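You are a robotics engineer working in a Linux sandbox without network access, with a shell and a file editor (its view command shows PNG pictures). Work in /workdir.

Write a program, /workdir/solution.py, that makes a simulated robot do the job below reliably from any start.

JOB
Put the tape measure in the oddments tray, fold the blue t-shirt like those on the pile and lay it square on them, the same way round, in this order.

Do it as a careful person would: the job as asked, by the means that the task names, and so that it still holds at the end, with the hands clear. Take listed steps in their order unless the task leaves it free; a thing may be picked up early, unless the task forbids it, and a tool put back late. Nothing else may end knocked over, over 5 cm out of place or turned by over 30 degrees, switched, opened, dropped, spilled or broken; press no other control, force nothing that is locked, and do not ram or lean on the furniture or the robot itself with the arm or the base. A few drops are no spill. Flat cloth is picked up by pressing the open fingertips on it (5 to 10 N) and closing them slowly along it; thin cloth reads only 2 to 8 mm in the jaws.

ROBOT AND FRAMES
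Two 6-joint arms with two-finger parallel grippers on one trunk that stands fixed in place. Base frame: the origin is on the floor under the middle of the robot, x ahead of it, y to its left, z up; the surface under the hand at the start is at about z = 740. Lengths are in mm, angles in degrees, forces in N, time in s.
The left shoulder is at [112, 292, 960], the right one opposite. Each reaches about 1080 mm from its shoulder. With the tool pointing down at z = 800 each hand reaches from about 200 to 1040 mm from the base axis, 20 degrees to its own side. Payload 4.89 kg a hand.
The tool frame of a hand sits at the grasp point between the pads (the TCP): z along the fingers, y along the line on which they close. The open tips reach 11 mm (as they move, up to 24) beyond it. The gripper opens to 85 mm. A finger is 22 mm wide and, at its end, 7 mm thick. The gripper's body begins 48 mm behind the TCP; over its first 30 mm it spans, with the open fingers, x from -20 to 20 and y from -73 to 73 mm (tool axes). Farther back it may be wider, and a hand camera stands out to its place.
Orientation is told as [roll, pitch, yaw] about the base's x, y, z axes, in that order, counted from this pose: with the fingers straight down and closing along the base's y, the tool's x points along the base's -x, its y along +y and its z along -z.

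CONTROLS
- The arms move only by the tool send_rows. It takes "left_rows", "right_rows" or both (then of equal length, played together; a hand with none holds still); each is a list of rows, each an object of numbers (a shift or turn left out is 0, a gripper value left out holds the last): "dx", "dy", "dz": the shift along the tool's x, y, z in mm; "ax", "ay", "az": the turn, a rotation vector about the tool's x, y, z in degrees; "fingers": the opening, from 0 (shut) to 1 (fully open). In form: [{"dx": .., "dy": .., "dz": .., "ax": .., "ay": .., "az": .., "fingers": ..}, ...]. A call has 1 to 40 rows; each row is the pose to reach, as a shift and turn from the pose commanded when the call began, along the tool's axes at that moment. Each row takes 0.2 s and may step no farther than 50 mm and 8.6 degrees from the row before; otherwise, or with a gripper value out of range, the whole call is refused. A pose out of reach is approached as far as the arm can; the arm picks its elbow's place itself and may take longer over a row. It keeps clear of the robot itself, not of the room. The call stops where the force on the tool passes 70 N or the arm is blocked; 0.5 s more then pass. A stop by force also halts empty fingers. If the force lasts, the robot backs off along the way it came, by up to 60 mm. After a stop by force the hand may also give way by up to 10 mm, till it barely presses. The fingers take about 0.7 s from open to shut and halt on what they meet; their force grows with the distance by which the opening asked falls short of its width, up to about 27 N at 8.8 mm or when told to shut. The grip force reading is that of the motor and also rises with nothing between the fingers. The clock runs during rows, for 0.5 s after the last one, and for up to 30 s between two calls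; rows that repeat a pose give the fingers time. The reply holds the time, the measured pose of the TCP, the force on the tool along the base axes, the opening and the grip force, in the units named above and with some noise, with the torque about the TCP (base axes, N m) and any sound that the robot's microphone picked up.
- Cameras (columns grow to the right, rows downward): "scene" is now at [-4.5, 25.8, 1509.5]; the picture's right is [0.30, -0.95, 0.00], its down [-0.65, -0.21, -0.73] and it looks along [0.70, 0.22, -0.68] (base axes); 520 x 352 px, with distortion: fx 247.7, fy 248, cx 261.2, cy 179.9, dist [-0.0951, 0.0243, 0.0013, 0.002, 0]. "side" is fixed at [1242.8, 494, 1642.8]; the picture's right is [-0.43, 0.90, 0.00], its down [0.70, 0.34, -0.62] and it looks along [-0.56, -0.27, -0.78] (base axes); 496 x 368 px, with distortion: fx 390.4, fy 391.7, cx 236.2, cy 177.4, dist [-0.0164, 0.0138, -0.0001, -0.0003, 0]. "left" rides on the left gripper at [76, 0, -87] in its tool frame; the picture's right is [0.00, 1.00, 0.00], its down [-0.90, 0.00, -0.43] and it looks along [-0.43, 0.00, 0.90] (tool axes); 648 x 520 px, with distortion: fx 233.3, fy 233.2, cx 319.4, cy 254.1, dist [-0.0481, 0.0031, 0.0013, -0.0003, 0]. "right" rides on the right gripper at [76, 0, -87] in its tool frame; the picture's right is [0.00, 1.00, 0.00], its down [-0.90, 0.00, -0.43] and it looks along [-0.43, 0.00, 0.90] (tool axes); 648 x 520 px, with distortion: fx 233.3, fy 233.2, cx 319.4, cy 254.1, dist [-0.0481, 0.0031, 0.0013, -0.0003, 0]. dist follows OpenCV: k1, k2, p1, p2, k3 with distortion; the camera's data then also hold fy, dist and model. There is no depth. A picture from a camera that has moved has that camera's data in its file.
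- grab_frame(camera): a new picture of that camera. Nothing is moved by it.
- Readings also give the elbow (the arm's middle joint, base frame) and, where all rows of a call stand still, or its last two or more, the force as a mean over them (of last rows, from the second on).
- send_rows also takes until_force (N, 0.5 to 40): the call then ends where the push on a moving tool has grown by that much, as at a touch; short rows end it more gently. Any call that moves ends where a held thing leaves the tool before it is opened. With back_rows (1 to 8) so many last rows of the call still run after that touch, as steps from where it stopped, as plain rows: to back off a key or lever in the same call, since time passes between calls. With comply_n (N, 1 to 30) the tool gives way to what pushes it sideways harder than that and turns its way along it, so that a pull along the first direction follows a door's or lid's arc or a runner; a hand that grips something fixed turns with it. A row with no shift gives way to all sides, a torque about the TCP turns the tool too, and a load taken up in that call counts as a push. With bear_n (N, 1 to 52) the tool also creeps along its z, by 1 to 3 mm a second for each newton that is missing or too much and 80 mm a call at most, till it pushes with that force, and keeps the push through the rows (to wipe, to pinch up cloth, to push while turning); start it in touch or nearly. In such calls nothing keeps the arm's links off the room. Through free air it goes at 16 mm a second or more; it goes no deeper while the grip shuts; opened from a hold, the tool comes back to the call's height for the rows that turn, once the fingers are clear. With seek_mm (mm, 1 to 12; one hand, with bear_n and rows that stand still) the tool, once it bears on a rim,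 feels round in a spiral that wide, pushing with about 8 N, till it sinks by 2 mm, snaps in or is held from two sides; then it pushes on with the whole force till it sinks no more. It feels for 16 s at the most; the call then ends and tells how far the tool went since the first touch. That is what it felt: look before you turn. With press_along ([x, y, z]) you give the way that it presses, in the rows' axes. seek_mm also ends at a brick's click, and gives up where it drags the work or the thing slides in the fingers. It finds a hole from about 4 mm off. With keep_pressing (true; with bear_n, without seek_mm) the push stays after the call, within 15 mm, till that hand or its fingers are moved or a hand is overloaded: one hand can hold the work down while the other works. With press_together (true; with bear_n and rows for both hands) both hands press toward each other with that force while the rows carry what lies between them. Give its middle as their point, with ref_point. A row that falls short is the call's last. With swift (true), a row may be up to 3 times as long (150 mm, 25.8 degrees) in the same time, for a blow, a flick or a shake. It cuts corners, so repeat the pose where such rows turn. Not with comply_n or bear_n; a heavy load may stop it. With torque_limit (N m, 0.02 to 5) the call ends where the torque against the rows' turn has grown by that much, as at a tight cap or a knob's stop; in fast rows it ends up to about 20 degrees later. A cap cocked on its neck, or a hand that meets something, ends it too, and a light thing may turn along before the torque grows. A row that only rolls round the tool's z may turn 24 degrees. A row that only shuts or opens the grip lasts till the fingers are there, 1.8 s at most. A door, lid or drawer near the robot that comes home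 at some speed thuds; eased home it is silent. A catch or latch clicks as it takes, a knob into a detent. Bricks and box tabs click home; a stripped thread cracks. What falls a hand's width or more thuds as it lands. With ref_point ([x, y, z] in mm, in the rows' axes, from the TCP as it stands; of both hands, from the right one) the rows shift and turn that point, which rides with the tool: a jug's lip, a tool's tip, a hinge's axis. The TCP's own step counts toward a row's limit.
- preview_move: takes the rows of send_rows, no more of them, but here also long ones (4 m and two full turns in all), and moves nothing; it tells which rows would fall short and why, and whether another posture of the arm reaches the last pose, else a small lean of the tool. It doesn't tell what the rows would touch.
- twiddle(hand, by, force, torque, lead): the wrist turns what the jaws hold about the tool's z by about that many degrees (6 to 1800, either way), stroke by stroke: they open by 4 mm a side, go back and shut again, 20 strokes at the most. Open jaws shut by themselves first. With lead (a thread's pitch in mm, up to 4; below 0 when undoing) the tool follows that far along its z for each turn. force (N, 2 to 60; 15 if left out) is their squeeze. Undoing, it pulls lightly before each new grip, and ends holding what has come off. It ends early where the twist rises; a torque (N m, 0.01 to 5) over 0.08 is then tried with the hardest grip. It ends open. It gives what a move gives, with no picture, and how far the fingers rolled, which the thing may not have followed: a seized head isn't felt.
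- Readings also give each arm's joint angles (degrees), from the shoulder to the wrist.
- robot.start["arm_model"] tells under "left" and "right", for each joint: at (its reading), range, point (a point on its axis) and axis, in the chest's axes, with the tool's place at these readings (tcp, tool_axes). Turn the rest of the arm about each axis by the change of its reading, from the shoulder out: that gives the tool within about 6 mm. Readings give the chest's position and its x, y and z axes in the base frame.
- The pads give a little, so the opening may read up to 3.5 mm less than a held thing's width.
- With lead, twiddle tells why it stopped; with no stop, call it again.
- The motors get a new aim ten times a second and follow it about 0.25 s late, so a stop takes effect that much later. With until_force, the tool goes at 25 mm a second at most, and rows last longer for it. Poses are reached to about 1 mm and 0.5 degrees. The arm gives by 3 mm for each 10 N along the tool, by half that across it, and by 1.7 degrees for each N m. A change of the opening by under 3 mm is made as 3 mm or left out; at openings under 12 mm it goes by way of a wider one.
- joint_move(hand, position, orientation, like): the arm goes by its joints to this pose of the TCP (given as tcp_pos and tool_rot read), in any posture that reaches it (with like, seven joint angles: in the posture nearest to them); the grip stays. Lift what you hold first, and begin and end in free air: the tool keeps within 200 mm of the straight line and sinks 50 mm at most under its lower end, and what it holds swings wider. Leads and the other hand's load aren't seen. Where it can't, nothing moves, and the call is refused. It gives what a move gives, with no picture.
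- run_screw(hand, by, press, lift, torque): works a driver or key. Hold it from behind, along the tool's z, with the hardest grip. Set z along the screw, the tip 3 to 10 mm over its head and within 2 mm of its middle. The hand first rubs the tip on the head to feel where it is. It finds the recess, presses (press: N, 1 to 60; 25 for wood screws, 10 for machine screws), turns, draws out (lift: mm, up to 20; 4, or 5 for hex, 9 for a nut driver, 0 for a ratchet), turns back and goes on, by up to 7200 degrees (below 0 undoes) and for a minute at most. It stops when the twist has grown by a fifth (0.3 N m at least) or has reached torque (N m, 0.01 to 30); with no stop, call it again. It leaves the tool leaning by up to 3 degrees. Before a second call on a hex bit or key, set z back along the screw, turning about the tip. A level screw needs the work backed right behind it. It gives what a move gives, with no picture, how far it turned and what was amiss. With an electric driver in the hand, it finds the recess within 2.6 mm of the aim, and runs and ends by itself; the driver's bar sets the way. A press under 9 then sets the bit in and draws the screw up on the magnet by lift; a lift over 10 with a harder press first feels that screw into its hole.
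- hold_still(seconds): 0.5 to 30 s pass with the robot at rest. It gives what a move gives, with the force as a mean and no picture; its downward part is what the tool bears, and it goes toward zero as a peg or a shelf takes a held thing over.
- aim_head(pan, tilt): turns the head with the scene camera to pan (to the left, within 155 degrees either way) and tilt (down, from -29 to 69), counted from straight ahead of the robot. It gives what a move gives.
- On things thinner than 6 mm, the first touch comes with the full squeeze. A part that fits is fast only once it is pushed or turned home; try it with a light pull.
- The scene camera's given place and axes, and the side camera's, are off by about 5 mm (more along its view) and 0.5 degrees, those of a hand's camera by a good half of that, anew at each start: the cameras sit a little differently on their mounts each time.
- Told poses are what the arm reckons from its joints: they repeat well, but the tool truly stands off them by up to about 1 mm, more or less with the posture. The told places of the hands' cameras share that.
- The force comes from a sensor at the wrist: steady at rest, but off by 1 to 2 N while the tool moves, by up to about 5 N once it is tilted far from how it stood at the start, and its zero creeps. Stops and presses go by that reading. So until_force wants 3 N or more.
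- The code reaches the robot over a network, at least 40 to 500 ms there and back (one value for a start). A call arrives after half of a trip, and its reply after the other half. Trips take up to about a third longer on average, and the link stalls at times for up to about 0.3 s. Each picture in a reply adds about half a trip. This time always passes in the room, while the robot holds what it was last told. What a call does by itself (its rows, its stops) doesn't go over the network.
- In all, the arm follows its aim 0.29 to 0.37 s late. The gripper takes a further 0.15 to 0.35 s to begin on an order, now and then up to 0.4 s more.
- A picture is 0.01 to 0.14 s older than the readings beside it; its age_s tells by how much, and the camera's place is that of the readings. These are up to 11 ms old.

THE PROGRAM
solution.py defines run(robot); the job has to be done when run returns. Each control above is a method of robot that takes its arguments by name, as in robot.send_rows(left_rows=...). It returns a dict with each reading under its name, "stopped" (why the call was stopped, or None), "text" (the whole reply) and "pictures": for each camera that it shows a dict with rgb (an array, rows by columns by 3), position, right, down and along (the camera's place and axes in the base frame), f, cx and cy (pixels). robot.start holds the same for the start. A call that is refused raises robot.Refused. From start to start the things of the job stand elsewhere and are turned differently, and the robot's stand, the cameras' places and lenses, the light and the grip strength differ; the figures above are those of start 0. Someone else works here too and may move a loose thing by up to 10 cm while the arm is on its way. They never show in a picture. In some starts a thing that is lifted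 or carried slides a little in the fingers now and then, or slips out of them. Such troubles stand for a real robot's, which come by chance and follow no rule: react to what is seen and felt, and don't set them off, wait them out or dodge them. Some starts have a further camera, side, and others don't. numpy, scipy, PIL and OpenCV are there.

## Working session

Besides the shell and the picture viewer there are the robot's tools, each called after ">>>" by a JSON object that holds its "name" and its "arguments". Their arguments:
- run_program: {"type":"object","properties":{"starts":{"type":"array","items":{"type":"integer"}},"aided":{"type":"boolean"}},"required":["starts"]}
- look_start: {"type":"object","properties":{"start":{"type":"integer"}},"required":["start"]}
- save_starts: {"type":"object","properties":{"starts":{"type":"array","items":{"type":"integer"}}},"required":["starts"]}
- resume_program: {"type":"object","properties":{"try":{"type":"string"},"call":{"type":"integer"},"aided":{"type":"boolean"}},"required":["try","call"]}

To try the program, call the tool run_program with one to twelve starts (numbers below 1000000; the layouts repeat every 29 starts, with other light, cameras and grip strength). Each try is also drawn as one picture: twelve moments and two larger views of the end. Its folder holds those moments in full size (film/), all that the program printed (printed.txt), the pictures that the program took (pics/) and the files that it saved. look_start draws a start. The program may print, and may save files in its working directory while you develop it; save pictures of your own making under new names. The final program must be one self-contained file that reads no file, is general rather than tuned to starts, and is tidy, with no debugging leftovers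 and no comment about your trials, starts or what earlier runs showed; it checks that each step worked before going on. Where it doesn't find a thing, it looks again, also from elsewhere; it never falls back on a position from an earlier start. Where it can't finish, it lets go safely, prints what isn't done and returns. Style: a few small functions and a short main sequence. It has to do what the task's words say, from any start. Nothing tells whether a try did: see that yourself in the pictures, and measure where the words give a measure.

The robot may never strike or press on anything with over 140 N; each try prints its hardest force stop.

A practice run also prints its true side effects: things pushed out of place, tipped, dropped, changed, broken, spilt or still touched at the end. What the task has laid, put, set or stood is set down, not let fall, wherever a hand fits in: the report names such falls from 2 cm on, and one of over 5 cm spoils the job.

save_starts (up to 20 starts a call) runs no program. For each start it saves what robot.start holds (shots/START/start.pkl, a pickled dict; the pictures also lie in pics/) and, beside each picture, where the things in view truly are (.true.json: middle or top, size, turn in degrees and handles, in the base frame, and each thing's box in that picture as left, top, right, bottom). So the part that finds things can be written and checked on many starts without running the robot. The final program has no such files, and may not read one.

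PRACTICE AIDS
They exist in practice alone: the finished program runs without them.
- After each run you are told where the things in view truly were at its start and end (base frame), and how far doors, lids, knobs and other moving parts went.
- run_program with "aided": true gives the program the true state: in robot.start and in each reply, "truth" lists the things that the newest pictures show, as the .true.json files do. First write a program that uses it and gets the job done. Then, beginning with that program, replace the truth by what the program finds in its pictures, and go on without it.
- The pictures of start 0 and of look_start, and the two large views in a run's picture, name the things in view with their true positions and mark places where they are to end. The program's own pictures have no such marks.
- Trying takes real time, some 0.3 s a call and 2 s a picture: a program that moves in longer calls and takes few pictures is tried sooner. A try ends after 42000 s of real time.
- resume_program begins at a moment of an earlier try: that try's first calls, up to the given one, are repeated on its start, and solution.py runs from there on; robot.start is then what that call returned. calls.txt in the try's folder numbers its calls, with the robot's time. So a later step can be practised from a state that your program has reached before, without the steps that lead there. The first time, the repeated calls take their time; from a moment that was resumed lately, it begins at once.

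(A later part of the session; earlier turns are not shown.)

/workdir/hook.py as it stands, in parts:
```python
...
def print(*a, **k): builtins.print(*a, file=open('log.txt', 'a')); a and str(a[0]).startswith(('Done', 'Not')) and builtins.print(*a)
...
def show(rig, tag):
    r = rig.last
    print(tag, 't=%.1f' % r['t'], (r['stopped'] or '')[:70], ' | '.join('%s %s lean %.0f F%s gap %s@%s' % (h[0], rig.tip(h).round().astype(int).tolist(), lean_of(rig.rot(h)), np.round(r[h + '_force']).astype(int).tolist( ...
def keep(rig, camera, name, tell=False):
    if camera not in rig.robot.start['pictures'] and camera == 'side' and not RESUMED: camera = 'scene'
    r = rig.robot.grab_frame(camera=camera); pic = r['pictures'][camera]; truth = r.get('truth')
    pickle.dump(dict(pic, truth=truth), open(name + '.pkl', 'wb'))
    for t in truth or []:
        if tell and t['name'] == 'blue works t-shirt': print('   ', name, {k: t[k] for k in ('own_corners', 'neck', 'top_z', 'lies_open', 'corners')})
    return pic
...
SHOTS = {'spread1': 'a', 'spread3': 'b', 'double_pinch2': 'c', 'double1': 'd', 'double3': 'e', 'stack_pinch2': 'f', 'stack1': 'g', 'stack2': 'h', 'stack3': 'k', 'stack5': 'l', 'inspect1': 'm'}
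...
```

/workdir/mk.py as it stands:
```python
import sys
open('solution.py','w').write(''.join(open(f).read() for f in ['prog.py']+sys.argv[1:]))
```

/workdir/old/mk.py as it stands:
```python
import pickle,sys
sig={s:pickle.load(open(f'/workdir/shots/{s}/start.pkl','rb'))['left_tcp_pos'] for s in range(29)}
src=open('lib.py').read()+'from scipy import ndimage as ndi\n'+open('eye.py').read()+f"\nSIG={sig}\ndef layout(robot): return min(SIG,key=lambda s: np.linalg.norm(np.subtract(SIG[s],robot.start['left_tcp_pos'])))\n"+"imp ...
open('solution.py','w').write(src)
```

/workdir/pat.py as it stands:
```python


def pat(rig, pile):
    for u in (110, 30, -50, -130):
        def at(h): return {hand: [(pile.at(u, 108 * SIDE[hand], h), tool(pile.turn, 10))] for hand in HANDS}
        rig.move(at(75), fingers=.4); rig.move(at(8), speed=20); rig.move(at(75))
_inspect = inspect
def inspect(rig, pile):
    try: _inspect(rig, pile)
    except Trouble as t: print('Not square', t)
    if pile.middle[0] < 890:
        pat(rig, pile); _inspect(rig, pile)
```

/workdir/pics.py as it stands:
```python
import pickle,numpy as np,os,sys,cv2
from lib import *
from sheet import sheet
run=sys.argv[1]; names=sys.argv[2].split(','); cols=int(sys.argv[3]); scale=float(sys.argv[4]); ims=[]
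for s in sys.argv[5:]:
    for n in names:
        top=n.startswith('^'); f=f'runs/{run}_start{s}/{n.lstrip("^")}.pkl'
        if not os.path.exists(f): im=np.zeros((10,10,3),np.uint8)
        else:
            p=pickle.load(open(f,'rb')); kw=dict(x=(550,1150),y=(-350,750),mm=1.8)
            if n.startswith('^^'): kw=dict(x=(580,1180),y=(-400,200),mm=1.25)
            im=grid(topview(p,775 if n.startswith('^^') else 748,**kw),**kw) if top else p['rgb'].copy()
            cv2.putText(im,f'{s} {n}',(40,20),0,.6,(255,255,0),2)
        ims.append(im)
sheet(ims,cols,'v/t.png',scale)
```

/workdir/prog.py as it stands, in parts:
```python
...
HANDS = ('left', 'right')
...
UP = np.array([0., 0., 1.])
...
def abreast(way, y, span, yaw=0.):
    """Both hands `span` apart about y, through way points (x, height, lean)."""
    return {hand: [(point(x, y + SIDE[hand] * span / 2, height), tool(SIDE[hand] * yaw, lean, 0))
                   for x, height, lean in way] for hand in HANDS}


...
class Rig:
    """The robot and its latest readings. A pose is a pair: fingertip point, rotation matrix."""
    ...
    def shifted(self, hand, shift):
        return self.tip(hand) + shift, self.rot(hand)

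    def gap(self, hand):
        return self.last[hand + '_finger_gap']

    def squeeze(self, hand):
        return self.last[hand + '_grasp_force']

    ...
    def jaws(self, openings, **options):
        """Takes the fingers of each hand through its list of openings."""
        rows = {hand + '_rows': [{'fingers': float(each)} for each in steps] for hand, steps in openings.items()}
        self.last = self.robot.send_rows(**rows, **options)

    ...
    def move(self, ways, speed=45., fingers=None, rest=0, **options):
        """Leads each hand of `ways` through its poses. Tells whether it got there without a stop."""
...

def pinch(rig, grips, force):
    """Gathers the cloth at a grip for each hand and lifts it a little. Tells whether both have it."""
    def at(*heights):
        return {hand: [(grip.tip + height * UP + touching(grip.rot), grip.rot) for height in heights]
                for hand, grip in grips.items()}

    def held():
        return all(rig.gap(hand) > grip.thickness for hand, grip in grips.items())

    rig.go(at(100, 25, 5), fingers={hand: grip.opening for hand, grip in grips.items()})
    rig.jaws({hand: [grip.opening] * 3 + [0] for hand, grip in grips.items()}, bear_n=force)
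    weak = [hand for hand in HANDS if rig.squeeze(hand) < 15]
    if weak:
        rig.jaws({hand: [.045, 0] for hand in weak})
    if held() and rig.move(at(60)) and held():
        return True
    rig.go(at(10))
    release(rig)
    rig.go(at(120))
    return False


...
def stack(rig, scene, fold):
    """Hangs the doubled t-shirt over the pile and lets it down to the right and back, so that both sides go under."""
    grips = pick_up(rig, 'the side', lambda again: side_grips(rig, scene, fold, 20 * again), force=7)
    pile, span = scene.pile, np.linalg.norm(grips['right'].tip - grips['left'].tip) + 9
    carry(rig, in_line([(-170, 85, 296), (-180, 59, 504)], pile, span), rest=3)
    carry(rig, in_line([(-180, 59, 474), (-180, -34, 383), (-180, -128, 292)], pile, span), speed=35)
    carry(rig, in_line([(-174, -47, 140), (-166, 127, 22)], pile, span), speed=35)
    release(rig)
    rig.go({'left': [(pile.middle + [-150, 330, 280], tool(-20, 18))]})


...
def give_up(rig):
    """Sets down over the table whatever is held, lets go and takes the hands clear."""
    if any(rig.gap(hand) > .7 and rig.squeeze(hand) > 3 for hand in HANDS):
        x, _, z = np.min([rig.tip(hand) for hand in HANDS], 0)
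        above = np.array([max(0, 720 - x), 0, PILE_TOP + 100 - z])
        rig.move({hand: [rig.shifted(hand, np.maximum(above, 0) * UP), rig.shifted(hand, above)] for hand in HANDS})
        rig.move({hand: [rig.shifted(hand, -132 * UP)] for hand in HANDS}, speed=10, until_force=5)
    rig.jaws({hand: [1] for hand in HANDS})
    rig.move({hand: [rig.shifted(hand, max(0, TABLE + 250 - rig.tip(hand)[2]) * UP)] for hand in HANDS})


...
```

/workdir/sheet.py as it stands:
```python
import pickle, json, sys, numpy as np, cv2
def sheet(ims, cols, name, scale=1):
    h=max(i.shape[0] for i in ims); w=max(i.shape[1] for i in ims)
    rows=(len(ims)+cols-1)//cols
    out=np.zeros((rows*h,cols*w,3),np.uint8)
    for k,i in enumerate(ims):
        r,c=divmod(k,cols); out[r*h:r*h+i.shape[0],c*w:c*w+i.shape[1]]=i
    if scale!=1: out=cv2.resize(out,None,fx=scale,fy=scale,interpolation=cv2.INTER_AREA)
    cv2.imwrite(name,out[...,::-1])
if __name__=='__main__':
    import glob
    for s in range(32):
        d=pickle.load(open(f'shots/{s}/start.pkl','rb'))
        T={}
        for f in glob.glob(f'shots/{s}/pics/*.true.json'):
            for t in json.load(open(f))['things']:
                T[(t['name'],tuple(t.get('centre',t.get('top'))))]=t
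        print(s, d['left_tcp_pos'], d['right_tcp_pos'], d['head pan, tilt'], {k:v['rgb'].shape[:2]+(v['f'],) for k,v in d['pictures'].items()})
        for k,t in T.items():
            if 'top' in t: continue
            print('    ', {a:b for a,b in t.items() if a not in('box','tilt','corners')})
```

>>> {"name": "run_program", "arguments": {"starts": [1160,1197,1227,1257,1287,1319,1352,1382,1415,1445,1475,1506]}}

```text
start 1160: the program ran to its end; ended at 187 s after 65 calls; force stops 0; side effects: none; picture: runs/020_start1160/film.png
truly, at the start (base frame, mm): tape measure middle [867.0, -169.0, 790.0], turned -124.0 degrees; oddments tray top [700.0, 640.0, 744.0], turned -90.0 degrees; blue works t-shirt middle [940.0, 234.0, 759.0], its own corners (two of the hem, then the upper outer ends) [[830.0, 503.0, 742.0], [837.0, 32.0, 742.0], [1053.0, 230.0, 775.0], [1056.0, 219.0, 769.0]], the middle of its top edge [709.0, 161.0, 757.0], 34% lying open; oddments tray middle [700.0, 640.0, 752.0], turned -90.0 degrees
truly, at the end (base frame, mm): tape measure middle [699.0, 643.0, 755.0], turned -43.0 degrees; oddments tray top [700.0, 640.0, 744.0], turned -90.0 degrees; blue works t-shirt middle [900.0, -174.0, 790.0], its own corners (two of the hem, then the upper outer ends) [[971.0, -23.0, 781.0], [1080.0, -168.0, 781.0], [955.0, -144.0, 780.0], [942.0, -189.0, 789.0]], the middle of its top edge [1060.0, -127.0, 783.0], 28% lying open; folded works t-shirt middle [907.0, -162.0, 769.0], turned -72.0 degrees; folded works t-shirt middle [911.0, -169.0, 749.0], turned -75.0 degrees
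Done: the tape measure is in the tray and the t-shirt lies folded on the pile.

start 1197: the program ran to its end; ended at 158 s after 64 calls; force stops 0; side effects: none; picture: runs/020_start1197/film.png
truly, at the start (base frame, mm): tape measure middle [876.0, -114.0, 790.0], turned -143.0 degrees; oddments tray top [700.0, 690.0, 744.0], turned -90.0 degrees; blue works t-shirt middle [902.0, 278.0, 759.0], its own corners (two of the hem, then the upper outer ends) [[822.0, 559.0, 742.0], [777.0, 90.0, 742.0], [1014.0, 263.0, 775.0], [1016.0, 252.0, 769.0]], the middle of its top edge [664.0, 231.0, 757.0], 34% lying open; oddments tray middle [700.0, 690.0, 752.0], turned -90.0 degrees
truly, at the end (base frame, mm): tape measure middle [700.0, 692.0, 755.0], turned -67.0 degrees; oddments tray top [700.0, 690.0, 744.0], turned -90.0 degrees; blue works t-shirt middle [900.0, -130.0, 790.0], its own corners (two of the hem, then the upper outer ends) [[1052.0, -54.0, 781.0], [1045.0, -179.0, 781.0], [977.0, -91.0, 780.0], [946.0, -155.0, 787.0]], the middle of its top edge [1078.0, -126.0, 781.0], 29% lying open; folded works t-shirt middle [915.0, -120.0, 769.0], turned -92.0 degrees; folded works t-shirt middle [921.0, -131.0, 749.0], turned -94.0 degrees
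Done: the tape measure is in the tray and the t-shirt lies folded on the pile.

start 1227: the program ran to its end; ended at 186 s after 78 calls; force stops 0; side effects: none; picture: runs/020_start1227/film.png
truly, at the start (base frame, mm): tape measure middle [898.0, -166.0, 790.0], turned -147.0 degrees; oddments tray top [750.0, 640.0, 744.0], turned -90.0 degrees; blue works t-shirt middle [946.0, 217.0, 759.0], its own corners (two of the hem, then the upper outer ends) [[847.0, 491.0, 742.0], [835.0, 20.0, 742.0], [1059.0, 210.0, 775.0], [1062.0, 198.0, 769.0]], the middle of its top edge [713.0, 154.0, 757.0], 34% lying open; oddments tray middle [750.0, 640.0, 752.0], turned -90.0 degrees; folded works t-shirt middle [937.0, -175.0, 769.0], turned -96.0 degrees; folded works t-shirt middle [941.0, -189.0, 749.0], turned -98.0 degrees
truly, at the end (base frame, mm): tape measure middle [747.0, 646.0, 755.0], turned -69.0 degrees; oddments tray top [750.0, 640.0, 744.0], turned -90.0 degrees; blue works t-shirt middle [912.0, -184.0, 789.0], its own corners (two of the hem, then the upper outer ends) [[1084.0, -131.0, 782.0], [1031.0, -234.0, 781.0], [975.0, -166.0, 780.0], [937.0, -218.0, 788.0]], the middle of its top edge [1088.0, -194.0, 781.0], 29% lying open; folded works t-shirt middle [937.0, -175.0, 769.0], turned -96.0 degrees; folded works t-shirt middle [941.0, -189.0, 749.0], turned -98.0 degrees
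Done: the tape measure is in the tray and the t-shirt lies folded on the pile.

start 1257: the program ran to its end; ended at 176 s after 65 calls; force stops 0; side effects: none; picture: runs/020_start1257/film.png
truly, at the start (base frame, mm): tape measure middle [875.0, -163.0, 790.0], turned -144.0 degrees; oddments tray top [750.0, 640.0, 744.0], turned -90.0 degrees; blue works t-shirt middle [946.0, 286.0, 759.0], its own corners (two of the hem, then the upper outer ends) [[821.0, 550.0, 742.0], [854.0, 80.0, 742.0], [1059.0, 289.0, 775.0], [1063.0, 278.0, 769.0]], the middle of its top edge [719.0, 201.0, 757.0], 34% lying open; folded works t-shirt middle [914.0, -170.0, 769.0], turned -93.0 degrees; folded works t-shirt middle [919.0, -182.0, 749.0], turned -96.0 degrees; oddments tray middle [750.0, 640.0, 752.0], turned -90.0 degrees
truly, at the end (base frame, mm): tape measure middle [751.0, 644.0, 755.0], turned -62.0 degrees; oddments tray top [750.0, 640.0, 744.0], turned -90.0 degrees; blue works t-shirt middle [909.0, -178.0, 792.0], its own corners (two of the hem, then the upper outer ends) [[1044.0, -117.0, 780.0], [1064.0, -210.0, 780.0], [994.0, -196.0, 780.0], [941.0, -206.0, 807.0]], the middle of its top edge [1082.0, -183.0, 781.0], 28% lying open; folded works t-shirt middle [914.0, -170.0, 769.0], turned -93.0 degrees; folded works t-shirt middle [919.0, -182.0, 749.0], turned -96.0 degrees
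Done: the tape measure is in the tray and the t-shirt lies folded on the pile.

start 1287: the program ran to its end; ended at 176 s after 63 calls; force stops 0; side effects: none; picture: runs/020_start1287/film.png
truly, at the start (base frame, mm): tape measure middle [829.0, -144.0, 790.0], turned -134.0 degrees; oddments tray top [700.0, 690.0, 744.0], turned -90.0 degrees; blue works t-shirt middle [888.0, 302.0, 759.0], its own corners (two of the hem, then the upper outer ends) [[864.0, 593.0, 742.0], [730.0, 141.0, 742.0], [995.0, 265.0, 775.0], [995.0, 254.0, 769.0]], the middle of its top edge [646.0, 302.0, 757.0], 34% lying open; folded works t-shirt middle [869.0, -144.0, 769.0], turned -82.0 degrees; oddments tray middle [700.0, 690.0, 752.0], turned -90.0 degrees; folded works t-shirt middle [873.0, -144.0, 749.0], turned -85.0 degrees
truly, at the end (base frame, mm): tape measure middle [700.0, 692.0, 755.0], turned -52.0 degrees; oddments tray top [700.0, 690.0, 744.0], turned -90.0 degrees; blue works t-shirt middle [861.0, -150.0, 790.0], its own corners (two of the hem, then the upper outer ends) [[1015.0, -29.0, 781.0], [1020.0, -154.0, 781.0], [927.0, -112.0, 791.0], [873.0, -184.0, 789.0]], the middle of its top edge [1029.0, -111.0, 781.0], 28% lying open; folded works t-shirt middle [869.0, -144.0, 769.0], turned -82.0 degrees; folded works t-shirt middle [873.0, -144.0, 749.0], turned -85.0 degrees
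Done: the tape measure is in the tray and the t-shirt lies folded on the pile.

start 1319: the program ran to its end; ended at 71 s after 30 calls; force stops 0; side effects: none; picture: runs/020_start1319/film.png
truly, at the start (base frame, mm): tape measure middle [832.0, -36.0, 790.0], turned -148.0 degrees; oddments tray top [700.0, 740.0, 744.0], turned -90.0 degrees; blue works t-shirt middle [925.0, 337.0, 759.0], its own corners (two of the hem, then the upper outer ends) [[852.0, 619.0, 742.0], [795.0, 151.0, 742.0], [1036.0, 318.0, 775.0], [1038.0, 307.0, 769.0]], the middle of its top edge [686.0, 296.0, 757.0], 34% lying open
truly, at the end (base frame, mm): tape measure middle [699.0, 746.0, 755.0], turned -73.0 degrees; oddments tray top [700.0, 740.0, 744.0], turned -90.0 degrees; blue works t-shirt middle [832.0, 470.0, 762.0], its own corners (two of the hem, then the upper outer ends) [[769.0, 591.0, 742.0], [711.0, 363.0, 763.0], [934.0, 451.0, 766.0], [934.0, 441.0, 762.0]], the middle of its top edge [837.0, 324.0, 754.0], 22% lying open; oddments tray middle [700.0, 740.0, 752.0], turned -90.0 degrees; folded works t-shirt middle [871.0, -50.0, 769.0], turned -95.0 degrees; folded works t-shirt middle [874.0, -59.0, 749.0], turned -99.0 degrees
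Not done: fold the t-shirt and lay it square on the pile (stopped in row 7 (right hand): the held thing left the tool; the commanded pose is now the measured one).

start 1352: the program ran to its end; ended at 187 s after 65 calls; force stops 0; side effects: none; picture: runs/020_start1352/film.png
truly, at the start (base frame, mm): tape measure middle [792.0, -153.0, 790.0], turned -150.0 degrees; oddments tray top [700.0, 640.0, 744.0], turned -90.0 degrees; blue works t-shirt middle [857.0, 220.0, 759.0], its own corners (two of the hem, then the upper outer ends) [[744.0, 489.0, 742.0], [757.0, 18.0, 742.0], [971.0, 218.0, 775.0], [974.0, 207.0, 769.0]], the middle of its top edge [628.0, 144.0, 757.0], 34% lying open; oddments tray middle [700.0, 640.0, 752.0], turned -90.0 degrees; folded works t-shirt middle [830.0, -165.0, 769.0], turned -99.0 degrees; folded works t-shirt middle [833.0, -175.0, 749.0], turned -101.0 degrees
truly, at the end (base frame, mm): tape measure middle [704.0, 642.0, 755.0], turned -67.0 degrees; oddments tray top [700.0, 640.0, 744.0], turned -90.0 degrees; blue works t-shirt middle [811.0, -163.0, 789.0], its own corners (two of the hem, then the upper outer ends) [[983.0, -116.0, 781.0], [974.0, -240.0, 781.0], [866.0, -138.0, 780.0], [852.0, -175.0, 795.0]], the middle of its top edge [977.0, -188.0, 787.0], 29% lying open; folded works t-shirt middle [830.0, -164.0, 769.0], turned -99.0 degrees; folded works t-shirt middle [833.0, -175.0, 749.0], turned -101.0 degrees
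Done: the tape measure is in the tray and the t-shirt lies folded on the pile.

start 1382: the program ran to its end; ended at 166 s after 64 calls; force stops 0; side effects: none; picture: runs/020_start1382/film.png
truly, at the start (base frame, mm): tape measure middle [791.0, -56.0, 790.0], turned -145.0 degrees; oddments tray top [700.0, 740.0, 744.0], turned -90.0 degrees; blue works t-shirt middle [957.0, 347.0, 759.0], its own corners (two of the hem, then the upper outer ends) [[814.0, 601.0, 742.0], [880.0, 134.0, 742.0], [1070.0, 358.0, 775.0], [1074.0, 347.0, 769.0]], the middle of its top edge [738.0, 246.0, 757.0], 34% lying open; folded works t-shirt middle [830.0, -63.0, 769.0], turned -93.0 degrees; folded works t-shirt middle [835.0, -76.0, 749.0], turned -96.0 degrees
truly, at the end (base frame, mm): tape measure middle [703.0, 742.0, 755.0], turned -66.0 degrees; oddments tray top [700.0, 740.0, 744.0], turned -90.0 degrees; blue works t-shirt middle [812.0, -64.0, 791.0], its own corners (two of the hem, then the upper outer ends) [[974.0, 1.0, 781.0], [963.0, -93.0, 781.0], [876.0, -67.0, 780.0], [840.0, -95.0, 794.0]], the middle of its top edge [986.0, -84.0, 781.0], 28% lying open; folded works t-shirt middle [830.0, -63.0, 769.0], turned -93.0 degrees; folded works t-shirt middle [835.0, -76.0, 749.0], turned -96.0 degrees
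Done: the tape measure is in the tray and the t-shirt lies folded on the pile.

start 1415: the program ran to its end; ended at 173 s after 63 calls; force stops 0; side effects: none; picture: runs/020_start1415/film.png
truly, at the start (base frame, mm): tape measure middle [761.0, -100.0, 790.0], turned -141.0 degrees; oddments tray top [700.0, 690.0, 744.0], turned -90.0 degrees; blue works t-shirt middle [928.0, 293.0, 759.0], its own corners (two of the hem, then the upper outer ends) [[852.0, 575.0, 742.0], [801.0, 106.0, 742.0], [1040.0, 276.0, 775.0], [1042.0, 265.0, 769.0]], the middle of its top edge [690.0, 249.0, 757.0], 34% lying open; folded works t-shirt middle [801.0, -105.0, 769.0], turned -90.0 degrees; folded works t-shirt middle [807.0, -114.0, 749.0], turned -93.0 degrees
truly, at the end (base frame, mm): tape measure middle [700.0, 693.0, 755.0], turned -59.0 degrees; oddments tray top [700.0, 690.0, 744.0], turned -90.0 degrees; blue works t-shirt middle [788.0, -111.0, 790.0], its own corners (two of the hem, then the upper outer ends) [[948.0, -37.0, 781.0], [952.0, -150.0, 781.0], [852.0, -92.0, 780.0], [816.0, -138.0, 789.0]], the middle of its top edge [963.0, -104.0, 784.0], 30% lying open; folded works t-shirt middle [801.0, -105.0, 769.0], turned -90.0 degrees; folded works t-shirt middle [807.0, -114.0, 749.0], turned -93.0 degrees
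Done: the tape measure is in the tray and the t-shirt lies folded on the pile.

start 1445: the program ran to its end; ended at 154 s after 64 calls; force stops 0; side effects: none; picture: runs/020_start1445/film.png
truly, at the start (base frame, mm): tape measure middle [873.0, -100.0, 790.0], turned -143.0 degrees; oddments tray top [700.0, 690.0, 744.0], turned -90.0 degrees; blue works t-shirt middle [868.0, 316.0, 759.0], its own corners (two of the hem, then the upper outer ends) [[787.0, 596.0, 742.0], [743.0, 127.0, 742.0], [980.0, 300.0, 775.0], [982.0, 289.0, 769.0]], the middle of its top edge [630.0, 268.0, 757.0], 35% lying open; oddments tray middle [700.0, 690.0, 752.0], turned -90.0 degrees
truly, at the end (base frame, mm): tape measure middle [699.0, 695.0, 755.0], turned -65.0 degrees; oddments tray top [700.0, 690.0, 744.0], turned -90.0 degrees; blue works t-shirt middle [894.0, -105.0, 790.0], its own corners (two of the hem, then the upper outer ends) [[1061.0, -7.0, 781.0], [1033.0, -125.0, 781.0], [967.0, -85.0, 780.0], [945.0, -128.0, 802.0]], the middle of its top edge [1068.0, -107.0, 781.0], 28% lying open; folded works t-shirt middle [912.0, -106.0, 769.0], turned -92.0 degrees; folded works t-shirt middle [918.0, -117.0, 749.0], turned -94.0 degrees
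Done: the tape measure is in the tray and the t-shirt lies folded on the pile.

start 1475: the program ran to its end; ended at 188 s after 65 calls; force stops 0; side effects: none; picture: runs/020_start1475/film.png
truly, at the start (base frame, mm): tape measure middle [775.0, -91.0, 790.0], turned -140.0 degrees; oddments tray top [700.0, 740.0, 744.0], turned -90.0 degrees; blue works t-shirt middle [890.0, 346.0, 759.0], its own corners (two of the hem, then the upper outer ends) [[767.0, 611.0, 742.0], [796.0, 140.0, 742.0], [1003.0, 348.0, 775.0], [1006.0, 337.0, 769.0]], the middle of its top edge [662.0, 263.0, 757.0], 34% lying open; folded works t-shirt middle [815.0, -95.0, 769.0], turned -89.0 degrees; folded works t-shirt middle [821.0, -102.0, 749.0], turned -91.0 degrees; oddments tray middle [700.0, 740.0, 752.0], turned -90.0 degrees
truly, at the end (base frame, mm): tape measure middle [696.0, 746.0, 755.0], turned -59.0 degrees; oddments tray top [700.0, 740.0, 744.0], turned -90.0 degrees; blue works t-shirt middle [805.0, -97.0, 790.0], its own corners (two of the hem, then the upper outer ends) [[965.0, -9.0, 781.0], [960.0, -134.0, 781.0], [885.0, -64.0, 780.0], [833.0, -129.0, 790.0]], the middle of its top edge [980.0, -87.0, 781.0], 29% lying open; folded works t-shirt middle [815.0, -95.0, 769.0], turned -89.0 degrees; folded works t-shirt middle [821.0, -102.0, 749.0], turned -91.0 degrees
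Done: the tape measure is in the tray and the t-shirt lies folded on the pile.

start 1506: the program ran to its end; ended at 209 s after 78 calls; force stops 0; side effects: none; picture: runs/020_start1506/film.png
truly, at the start (base frame, mm): tape measure middle [912.0, -169.0, 790.0], turned -123.0 degrees; oddments tray top [750.0, 640.0, 744.0], turned -90.0 degrees; blue works t-shirt middle [898.0, 213.0, 759.0], its own corners (two of the hem, then the upper outer ends) [[790.0, 484.0, 742.0], [792.0, 13.0, 742.0], [1011.0, 209.0, 775.0], [1014.0, 198.0, 769.0]], the middle of its top edge [666.0, 143.0, 757.0], 34% lying open; oddments tray middle [750.0, 640.0, 752.0], turned -90.0 degrees
truly, at the end (base frame, mm): tape measure middle [750.0, 650.0, 755.0], turned -42.0 degrees; oddments tray top [750.0, 640.0, 744.0], turned -90.0 degrees; blue works t-shirt middle [933.0, -168.0, 790.0], its own corners (two of the hem, then the upper outer ends) [[1059.0, -65.0, 781.0], [1078.0, -157.0, 781.0], [988.0, -147.0, 780.0], [978.0, -178.0, 792.0]], the middle of its top edge [1103.0, -118.0, 781.0], 29% lying open; folded works t-shirt middle [951.0, -161.0, 769.0], turned -71.0 degrees; folded works t-shirt middle [955.0, -169.0, 749.0], turned -74.0 degrees
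Done: the tape measure is in the tray and the t-shirt lies folded on the pile.
```

```bash
cd /workdir && python3 final.py 020 1160 1197 1227 1257 1287 1352 1382 1415 1445 1475 1506; cat runs/020_start1319/calls.txt | tail -14; ls runs/020_start1319/pics runs/020_start1319/film
```

```text
1160 left(near,mid,far)    0   -1    1 | right   -3  -16  -16 | far end(l,neck,r)    5   -1   18 | width +20
1197 left(near,mid,far)    1   -2    3 | right   -6  -16  -14 | far end(l,neck,r)    5    3    9 | width +18
1227 left(near,mid,far)    0    0   -1 | right  -12  -20  -21 | far end(l,neck,r)    3   -2    1 | width +19
1257 left(near,mid,far)   -6    0    3 | right    5   -9   -6 | far end(l,neck,r)    3    7   25 | width +10
1287 left(near,mid,far)    3    3    3 | right    3   -8   -7 | far end(l,neck,r)   10    4   17 | width +13
1352 left(near,mid,far)    9    5    7 | right   -5  -13  -10 | far end(l,neck,r)   -2   -6    4 | width +18
1382 left(near,mid,far)   12    6    2 | right    5   -4   -2 | far end(l,neck,r)    0   -3    8 | width +9
1415 left(near,mid,far)    9    4    6 | right  -13  -14   -9 | far end(l,neck,r)    1    1   16 | width +18
1445 left(near,mid,far)    7    9   12 | right    6   -5   -2 | far end(l,neck,r)    3   -3    5 | width +14
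1475 left(near,mid,far)   10    6    7 | right    3   -8  -10 | far end(l,neck,r)   12    3   18 | width +18
1506 left(near,mid,far)   10    5    6 | right    0  -12  -14 | far end(l,neck,r)   12    2    5 | width +21
mean [  5.   3.   5.  -2. -12. -11.   5.   0.  12.  17.]
std [6. 4. 4. 7. 5. 6. 5. 4. 7. 4.]
17 33.7 s grab_frame
18 34.0 s grab_frame
19 37.9 s send_rows
20 38.1 s grab_frame
21 38.5 s grab_frame
22 40.5 s send_rows
23 46.9 s send_rows
24 53.5 s send_rows
25 55.1 s send_rows
26 57.6 s send_rows
27 59.7 s send_rows
28 66.0 s send_rows
29 68.0 s send_rows
30 70.5 s send_rows
runs/020_start1319/film:
00_0s.png
01_7s.png
02_13s.png
03_22s.png
04_27s.png
05_34s.png
06_40s.png
07_47s.png
08_53s.png
09_60s.png
10_66s.png
11_71s.png

runs/020_start1319/pics:
000_left.json
000_left.png
000_right.json
000_right.png
000_scene.json
000_scene.png
000_side.json
000_side.png
002_left.json
002_left.png
003_right.json
003_right.png
007_left.json
007_left.png
014_left.json
014_left.png
022_left.json
022_left.png
023_right.json
023_right.png
025_left.json
025_left.png
026_right.json
026_right.png
```

View /workdir/v/t.png

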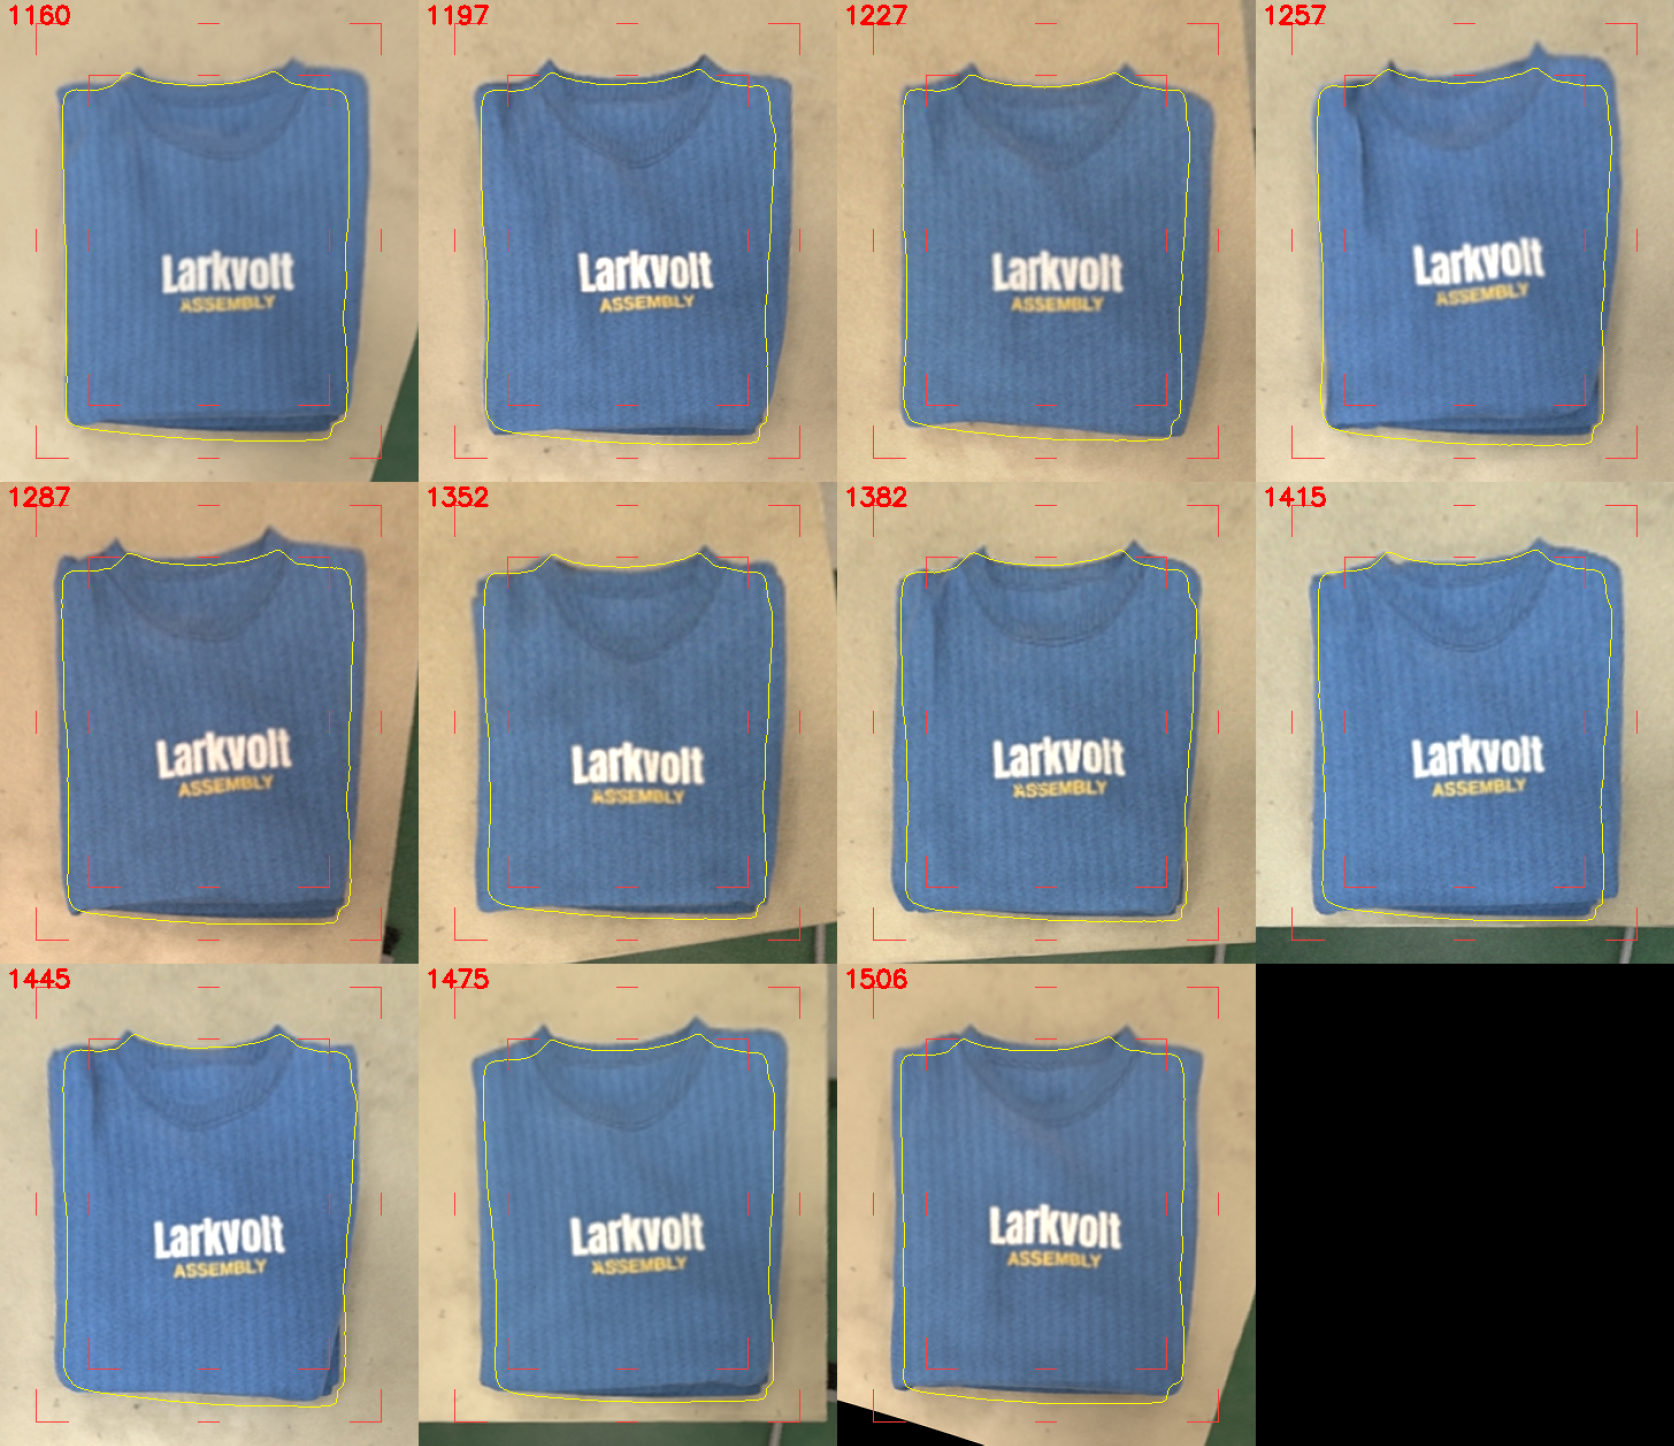

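View /workdir/runs/020_start1319/film.png

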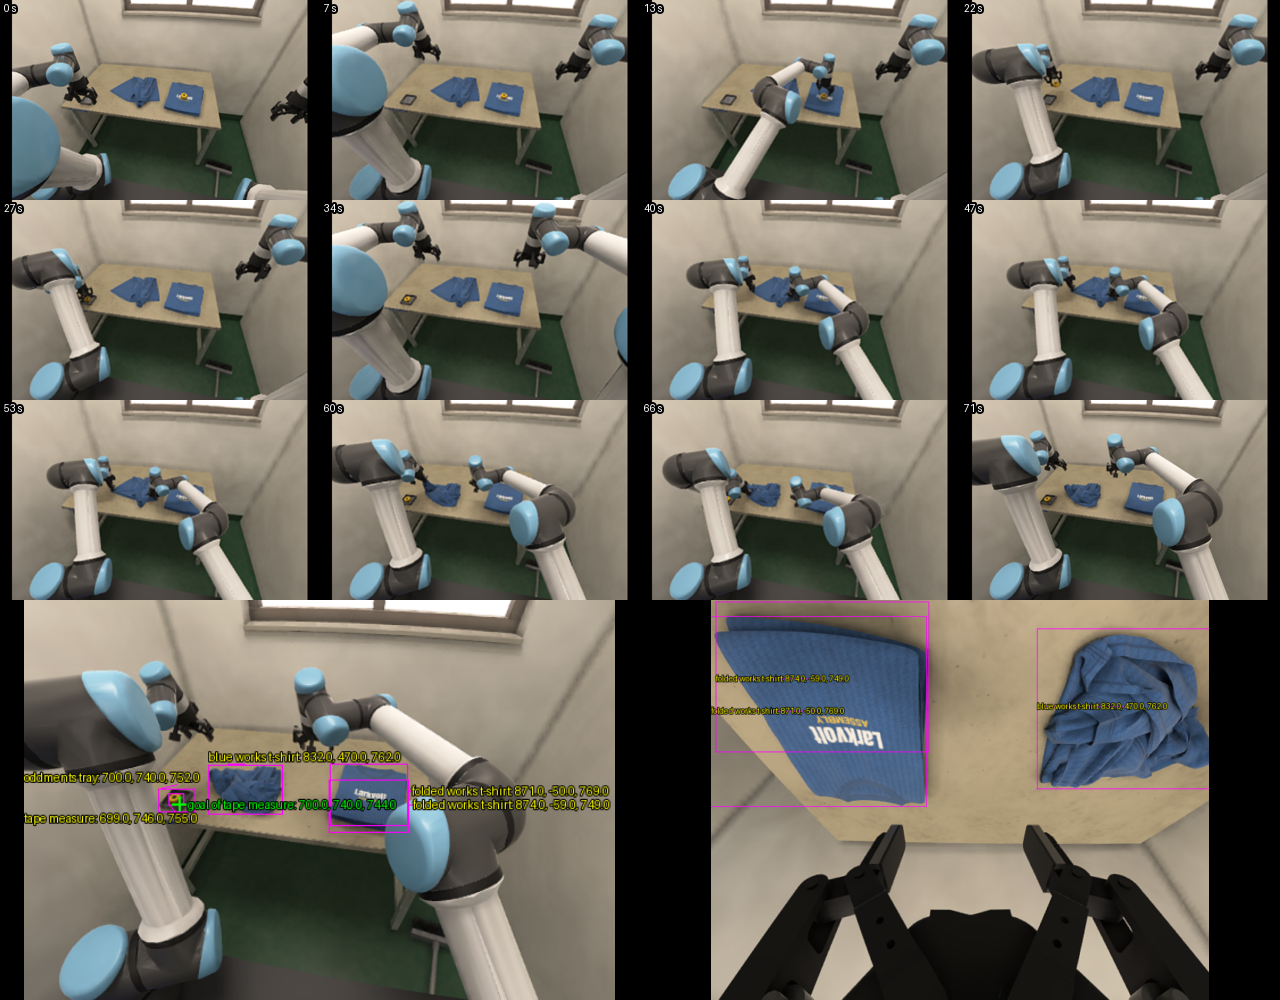

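```bash
cd /workdir && cp prog.py old/prog020.py && cat > exp2.py <<'EOF'


RESUMED = True
SHOTS.clear()
def run(robot):
    rig = Rig(robot); show(rig, 'begin'); print(rig.last['text'][-500:])
    keep(rig, 'right', 'r0'); keep(rig, 'left', 'l0')
    for i in range(3):
        weak = [hand for hand in HANDS if rig.squeeze(hand) < 15]
        if not weak: break
        rig.jaws({hand: [(rig.gap(hand) + 3) / 85] for hand in weak}); print(rig.last['text'][-300:])
        rig.jaws({hand: [0] for hand in weak}); print(rig.last['text'][-300:])
    keep(rig, 'right', 'r1')
    rig.move({hand: [rig.shifted(hand, 55 * UP)] for hand in HANDS}); keep(rig, 'right', 'r2'); keep(rig, 'left', 'l2')
    rig.move(abreast([(780, 340, 25), (690, 620, 42), (690, 730, 45)], 360, 442), rest=3); keep(rig, 'right', 'r3')
    print('Not an end')
EOF
python3 mk.py hook.py exp2.py
```

```text
(no output)
```

>>> {"name": "resume_program", "arguments": {"try": "runs/020_start1319", "call": 23}}

```text
start 1319: the program ran to its end; ended at 59 s after 10 calls; force stops 0; side effects: shirt is still touched; picture: runs/021_start1319/film.png
truly, at the start (base frame, mm): tape measure middle [832.0, -36.0, 790.0], turned -148.0 degrees; oddments tray top [700.0, 740.0, 744.0], turned -90.0 degrees; blue works t-shirt middle [925.0, 337.0, 759.0], its own corners (two of the hem, then the upper outer ends) [[852.0, 619.0, 742.0], [795.0, 151.0, 742.0], [1036.0, 318.0, 775.0], [1038.0, 307.0, 769.0]], the middle of its top edge [686.0, 296.0, 757.0], 34% lying open
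truly, at the end (base frame, mm): tape measure middle [699.0, 746.0, 755.0], turned -73.0 degrees; oddments tray top [700.0, 740.0, 744.0], turned -90.0 degrees; blue works t-shirt middle [704.0, 378.0, 1132.0], its own corners (two of the hem, then the upper outer ends) [[691.0, 587.0, 1455.0], [685.0, 133.0, 1445.0], [686.0, 133.0, 900.0], [709.0, 610.0, 942.0]], the middle of its top edge [697.0, 403.0, 821.0], 8% lying open
Not an end
```

```bash
cd /workdir && cut -c1-520 runs/021_start1319/log.txt; python3 pics.py 021 r0,r1,r2,r3,l0,l2 3 1 1319
```

```text
begin t=46.9  l [847, 590, 743] lean 0 F[-1, 0, 6] gap 3.5@22.3 | r [807, 191, 745] lean 13 F[0, 0, 6] gap 5.5@3.6
, 0.3, 6.1]
right_mean force: [-0.34, 0.5, 5.34]
right_ft_torque: [-0.08, 0.05, 0.01]
right_finger_gap: 5.5
right_grasp_force: 3.6
right_joint angles: [32.3, 79.1, 0.0, 19.1, 110.1, 93.8, 18.3]
right_elbow: [409.1, -190.9, 1040.1]
left joints allow a turn about the tool's z of: [120.0, -230.0]
right joints allow a turn about the tool's z of: [150.0, -190.0]
chest position: [-0.4, 0.0, 959.8]
chest axes: [[1.0, 0.0, 0.0003], [0.0, 1.0, 0.0002], [-0.0003, -0.0002, 1.0]]
head pan, tilt: [9.6, 43.5]
jaws_x1 t=49.6  l [847, 590, 743] lean 0 F[-1, 0, 6] gap 3.5@23.0 | r [807, 191, 745] lean 12 F[0, 1, 3] gap 8.7@0.7
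_joint angles: [32.3, 79.2, 0.0, 19.0, 110.0, 93.7, 18.4]
right_elbow: [409.1, -190.9, 1040.1]
right joints allow a turn about the tool's z of: [150.0, -190.0]
chest position: [-0.3, 0.0, 959.8]
chest axes: [[1.0, 0.0, 0.0003], [0.0, 1.0, 0.0001], [-0.0003, -0.0001, 1.0]]
head pan, tilt: [9.6, 43.5]
jaws_x2 t=51.1  l [847, 590, 743] lean 0 F[-1, 0, 6] gap 3.5@23.1 | r [806, 191, 745] lean 13 F[0, 1, 3] gap 4.3@15.5
_joint angles: [32.3, 79.1, 0.0, 19.2, 110.2, 93.7, 18.4]
right_elbow: [409.1, -190.9, 1041.0]
right joints allow a turn about the tool's z of: [150.0, -190.0]
chest position: [-0.3, 0.0, 959.8]
chest axes: [[1.0, 0.0, 0.0003], [0.0, 1.0, 0.0001], [-0.0003, -0.0001, 1.0]]
head pan, tilt: [9.6, 43.5]
x1 t=53.2  l [846, 591, 794] lean 0 F[0, 0, 0] gap 3.5@23.3 | r [806, 191, 796] lean 13 F[0, 2, 1] gap 4.3@14.7
x2 t=58.9  l [692, 577, 1470] lean 45 F[0, -2, -1] gap 3.5@23.2 | r [690, 136, 1470] lean 62 F[1, 3, 2] gap 4.1@14.1
Not an end
```

View /workdir/v/t.png

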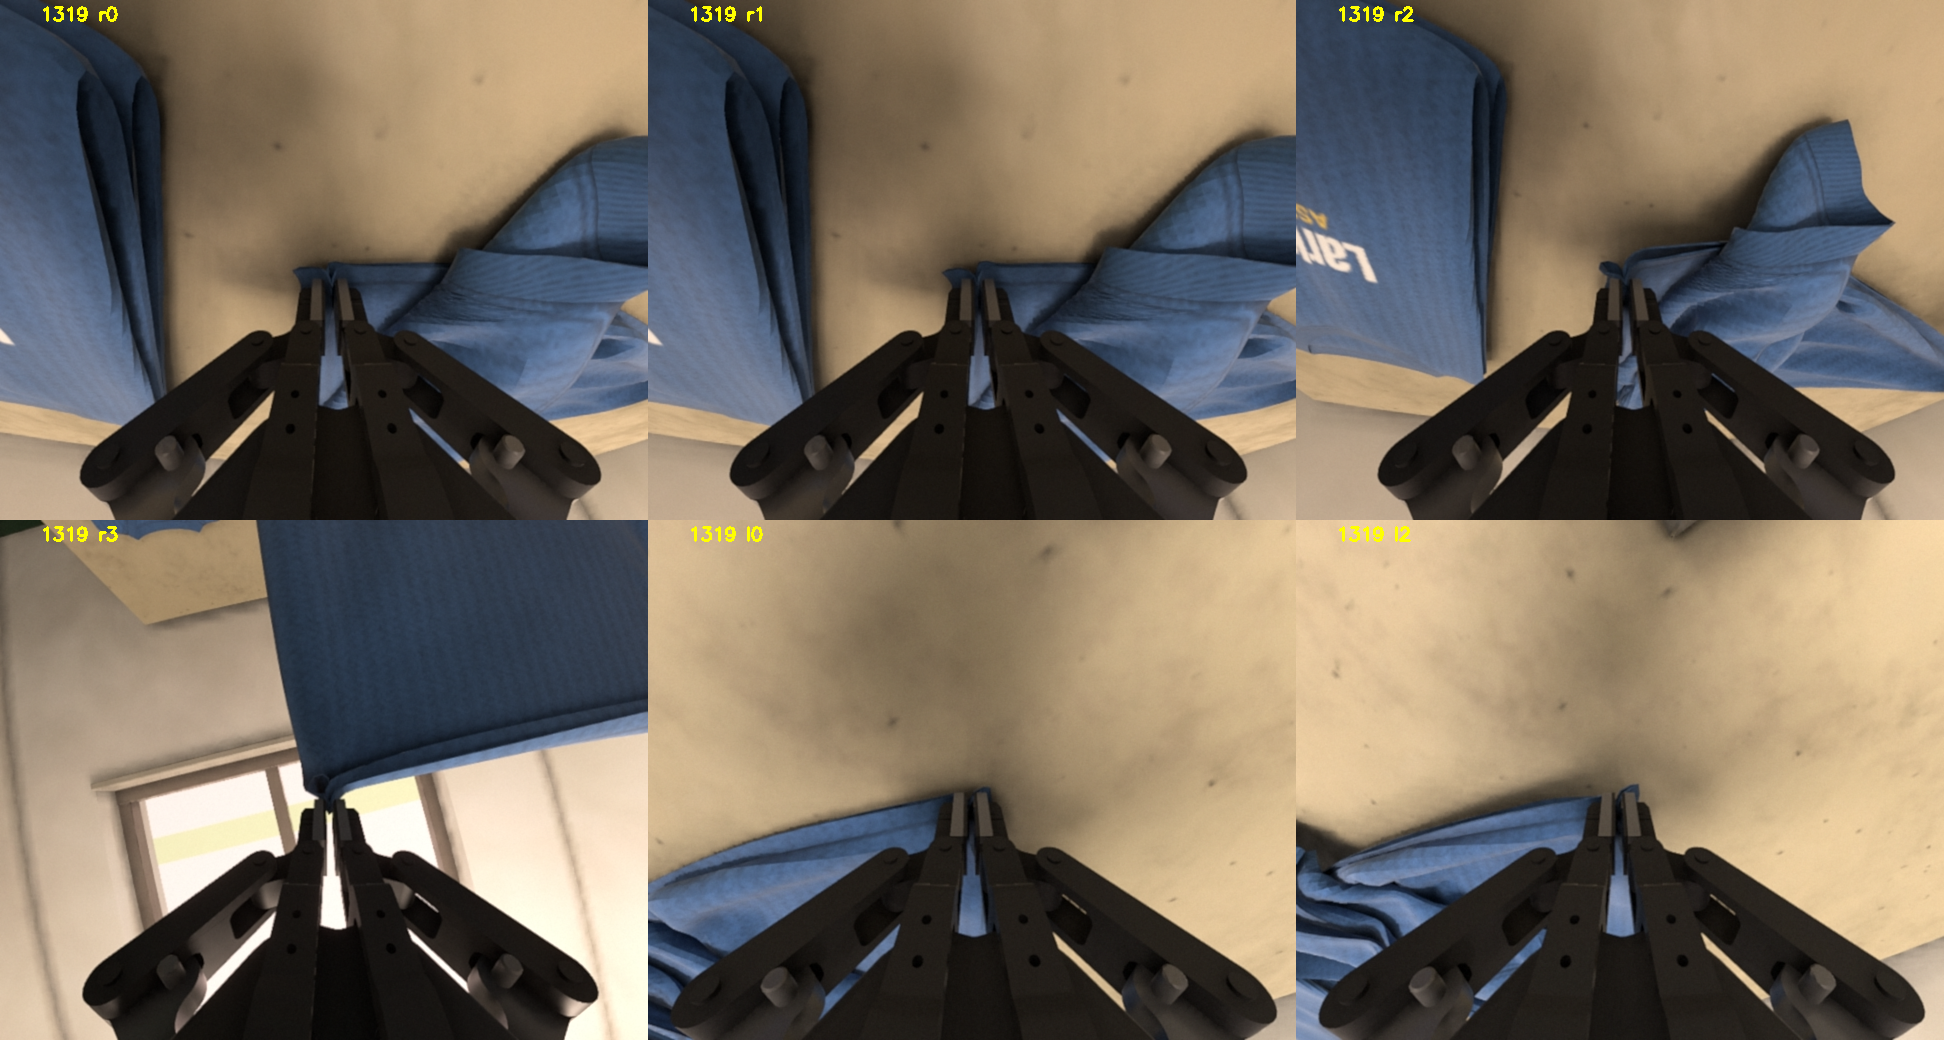

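```bash
cd /workdir && python3 - <<'EOF'
s=open('prog.py').read()
def rep(a,b):
    global s
    assert s.count(a)==1,a
    s=s.replace(a,b)
rep('''def pinch(rig, grips, force):''','''def tighten(rig):
    """Fingers that have halted on a loose gather squeeze weakly; eased and shut again, they grip hard."""
    for _ in range(3):
        weak = [hand for hand in HANDS if rig.squeeze(hand) < 10]
        if weak:
            rig.jaws({hand: [min(1., (rig.gap(hand) + 3) / 85)] for hand in weak})
            rig.jaws({hand: [0] for hand in weak})


def pinch(rig, grips, force):''')
rep('''    weak = [hand for hand in HANDS if rig.squeeze(hand) < 15]
    if weak:
        rig.jaws({hand: [.045, 0] for hand in weak})
''','''    tighten(rig)
''')
rep("[(-170, 85, 296), (-180, 59, 504)]","[(-170, 85, 296), (-180, 62, 504)]")
rep("[(-180, 59, 474), (-180, -34, 383), (-180, -128, 292)]","[(-180, 62, 474), (-180, -31, 383), (-180, -125, 292)]")
rep("[(-174, -47, 140), (-166, 127, 22)]","[(-174, -44, 140), (-166, 129, 22)]")
rep('''    if any(rig.gap(hand) > .7 and rig.squeeze(hand) > 3 for hand in HANDS):
''','''    holding = [hand for hand in HANDS if rig.gap(hand) > .7 and rig.squeeze(hand) > 3]
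    if holding:
''')
rep("rig.move({hand: [rig.shifted(hand, -132 * UP)] for hand in HANDS}, speed=10, until_force=5)","rig.move({hand: [rig.shifted(hand, -132 * UP)] for hand in holding}, speed=10, until_force=5)")
open('prog.py','w').write(s)
EOF
python3 fake.py $(seq 0 28) 3:19 3:44 2>&1 | grep -v '^Done' | grep -v 'spread' ; python3 mk.py hook.py; python3 -c "import solution; print([n%29 for n in (2032,2063,2101,2143,2174,2189,2215,2234,2267,2307,2340,2358)])"
```

```text
  start 27 call 45 ['stack', 'carry', 'go'] clear (20, 'f2', 'w3') slack (12, 'right') low (857, 'cam') q7 38
  start 27 call 46 ['stack', 'carry', 'go'] clear (27, 'f2', 'w3') slack (10, 'left') low (905, 'upper') q7 46
  start 27 call 47 ['stack', 'carry', 'go'] clear (27, 'link', 'w2') slack (13, 'left') low (816, 'cam') q7 46
  start 27 call 48 ['stack', 'release'] clear (27, 'link', 'w2') slack (13, 'right') low (816, 'cam') q7 34
  start 27 call 49 ['stack', 'release', 'go'] clear (27, 'link', 'w2') slack (16, 'right') low (826, 'cam') q7 34
  start 27 call 50 ['stack', 'go'] clear (31, 'link', 'w2') slack (141, 'left') low (905, 'upper') q7 32
Not done: fold the t-shirt and lay it square on the pile (test).
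[2, 4, 13, 26, 28, 14, 11, 1, 5, 16, 20, 9]
```

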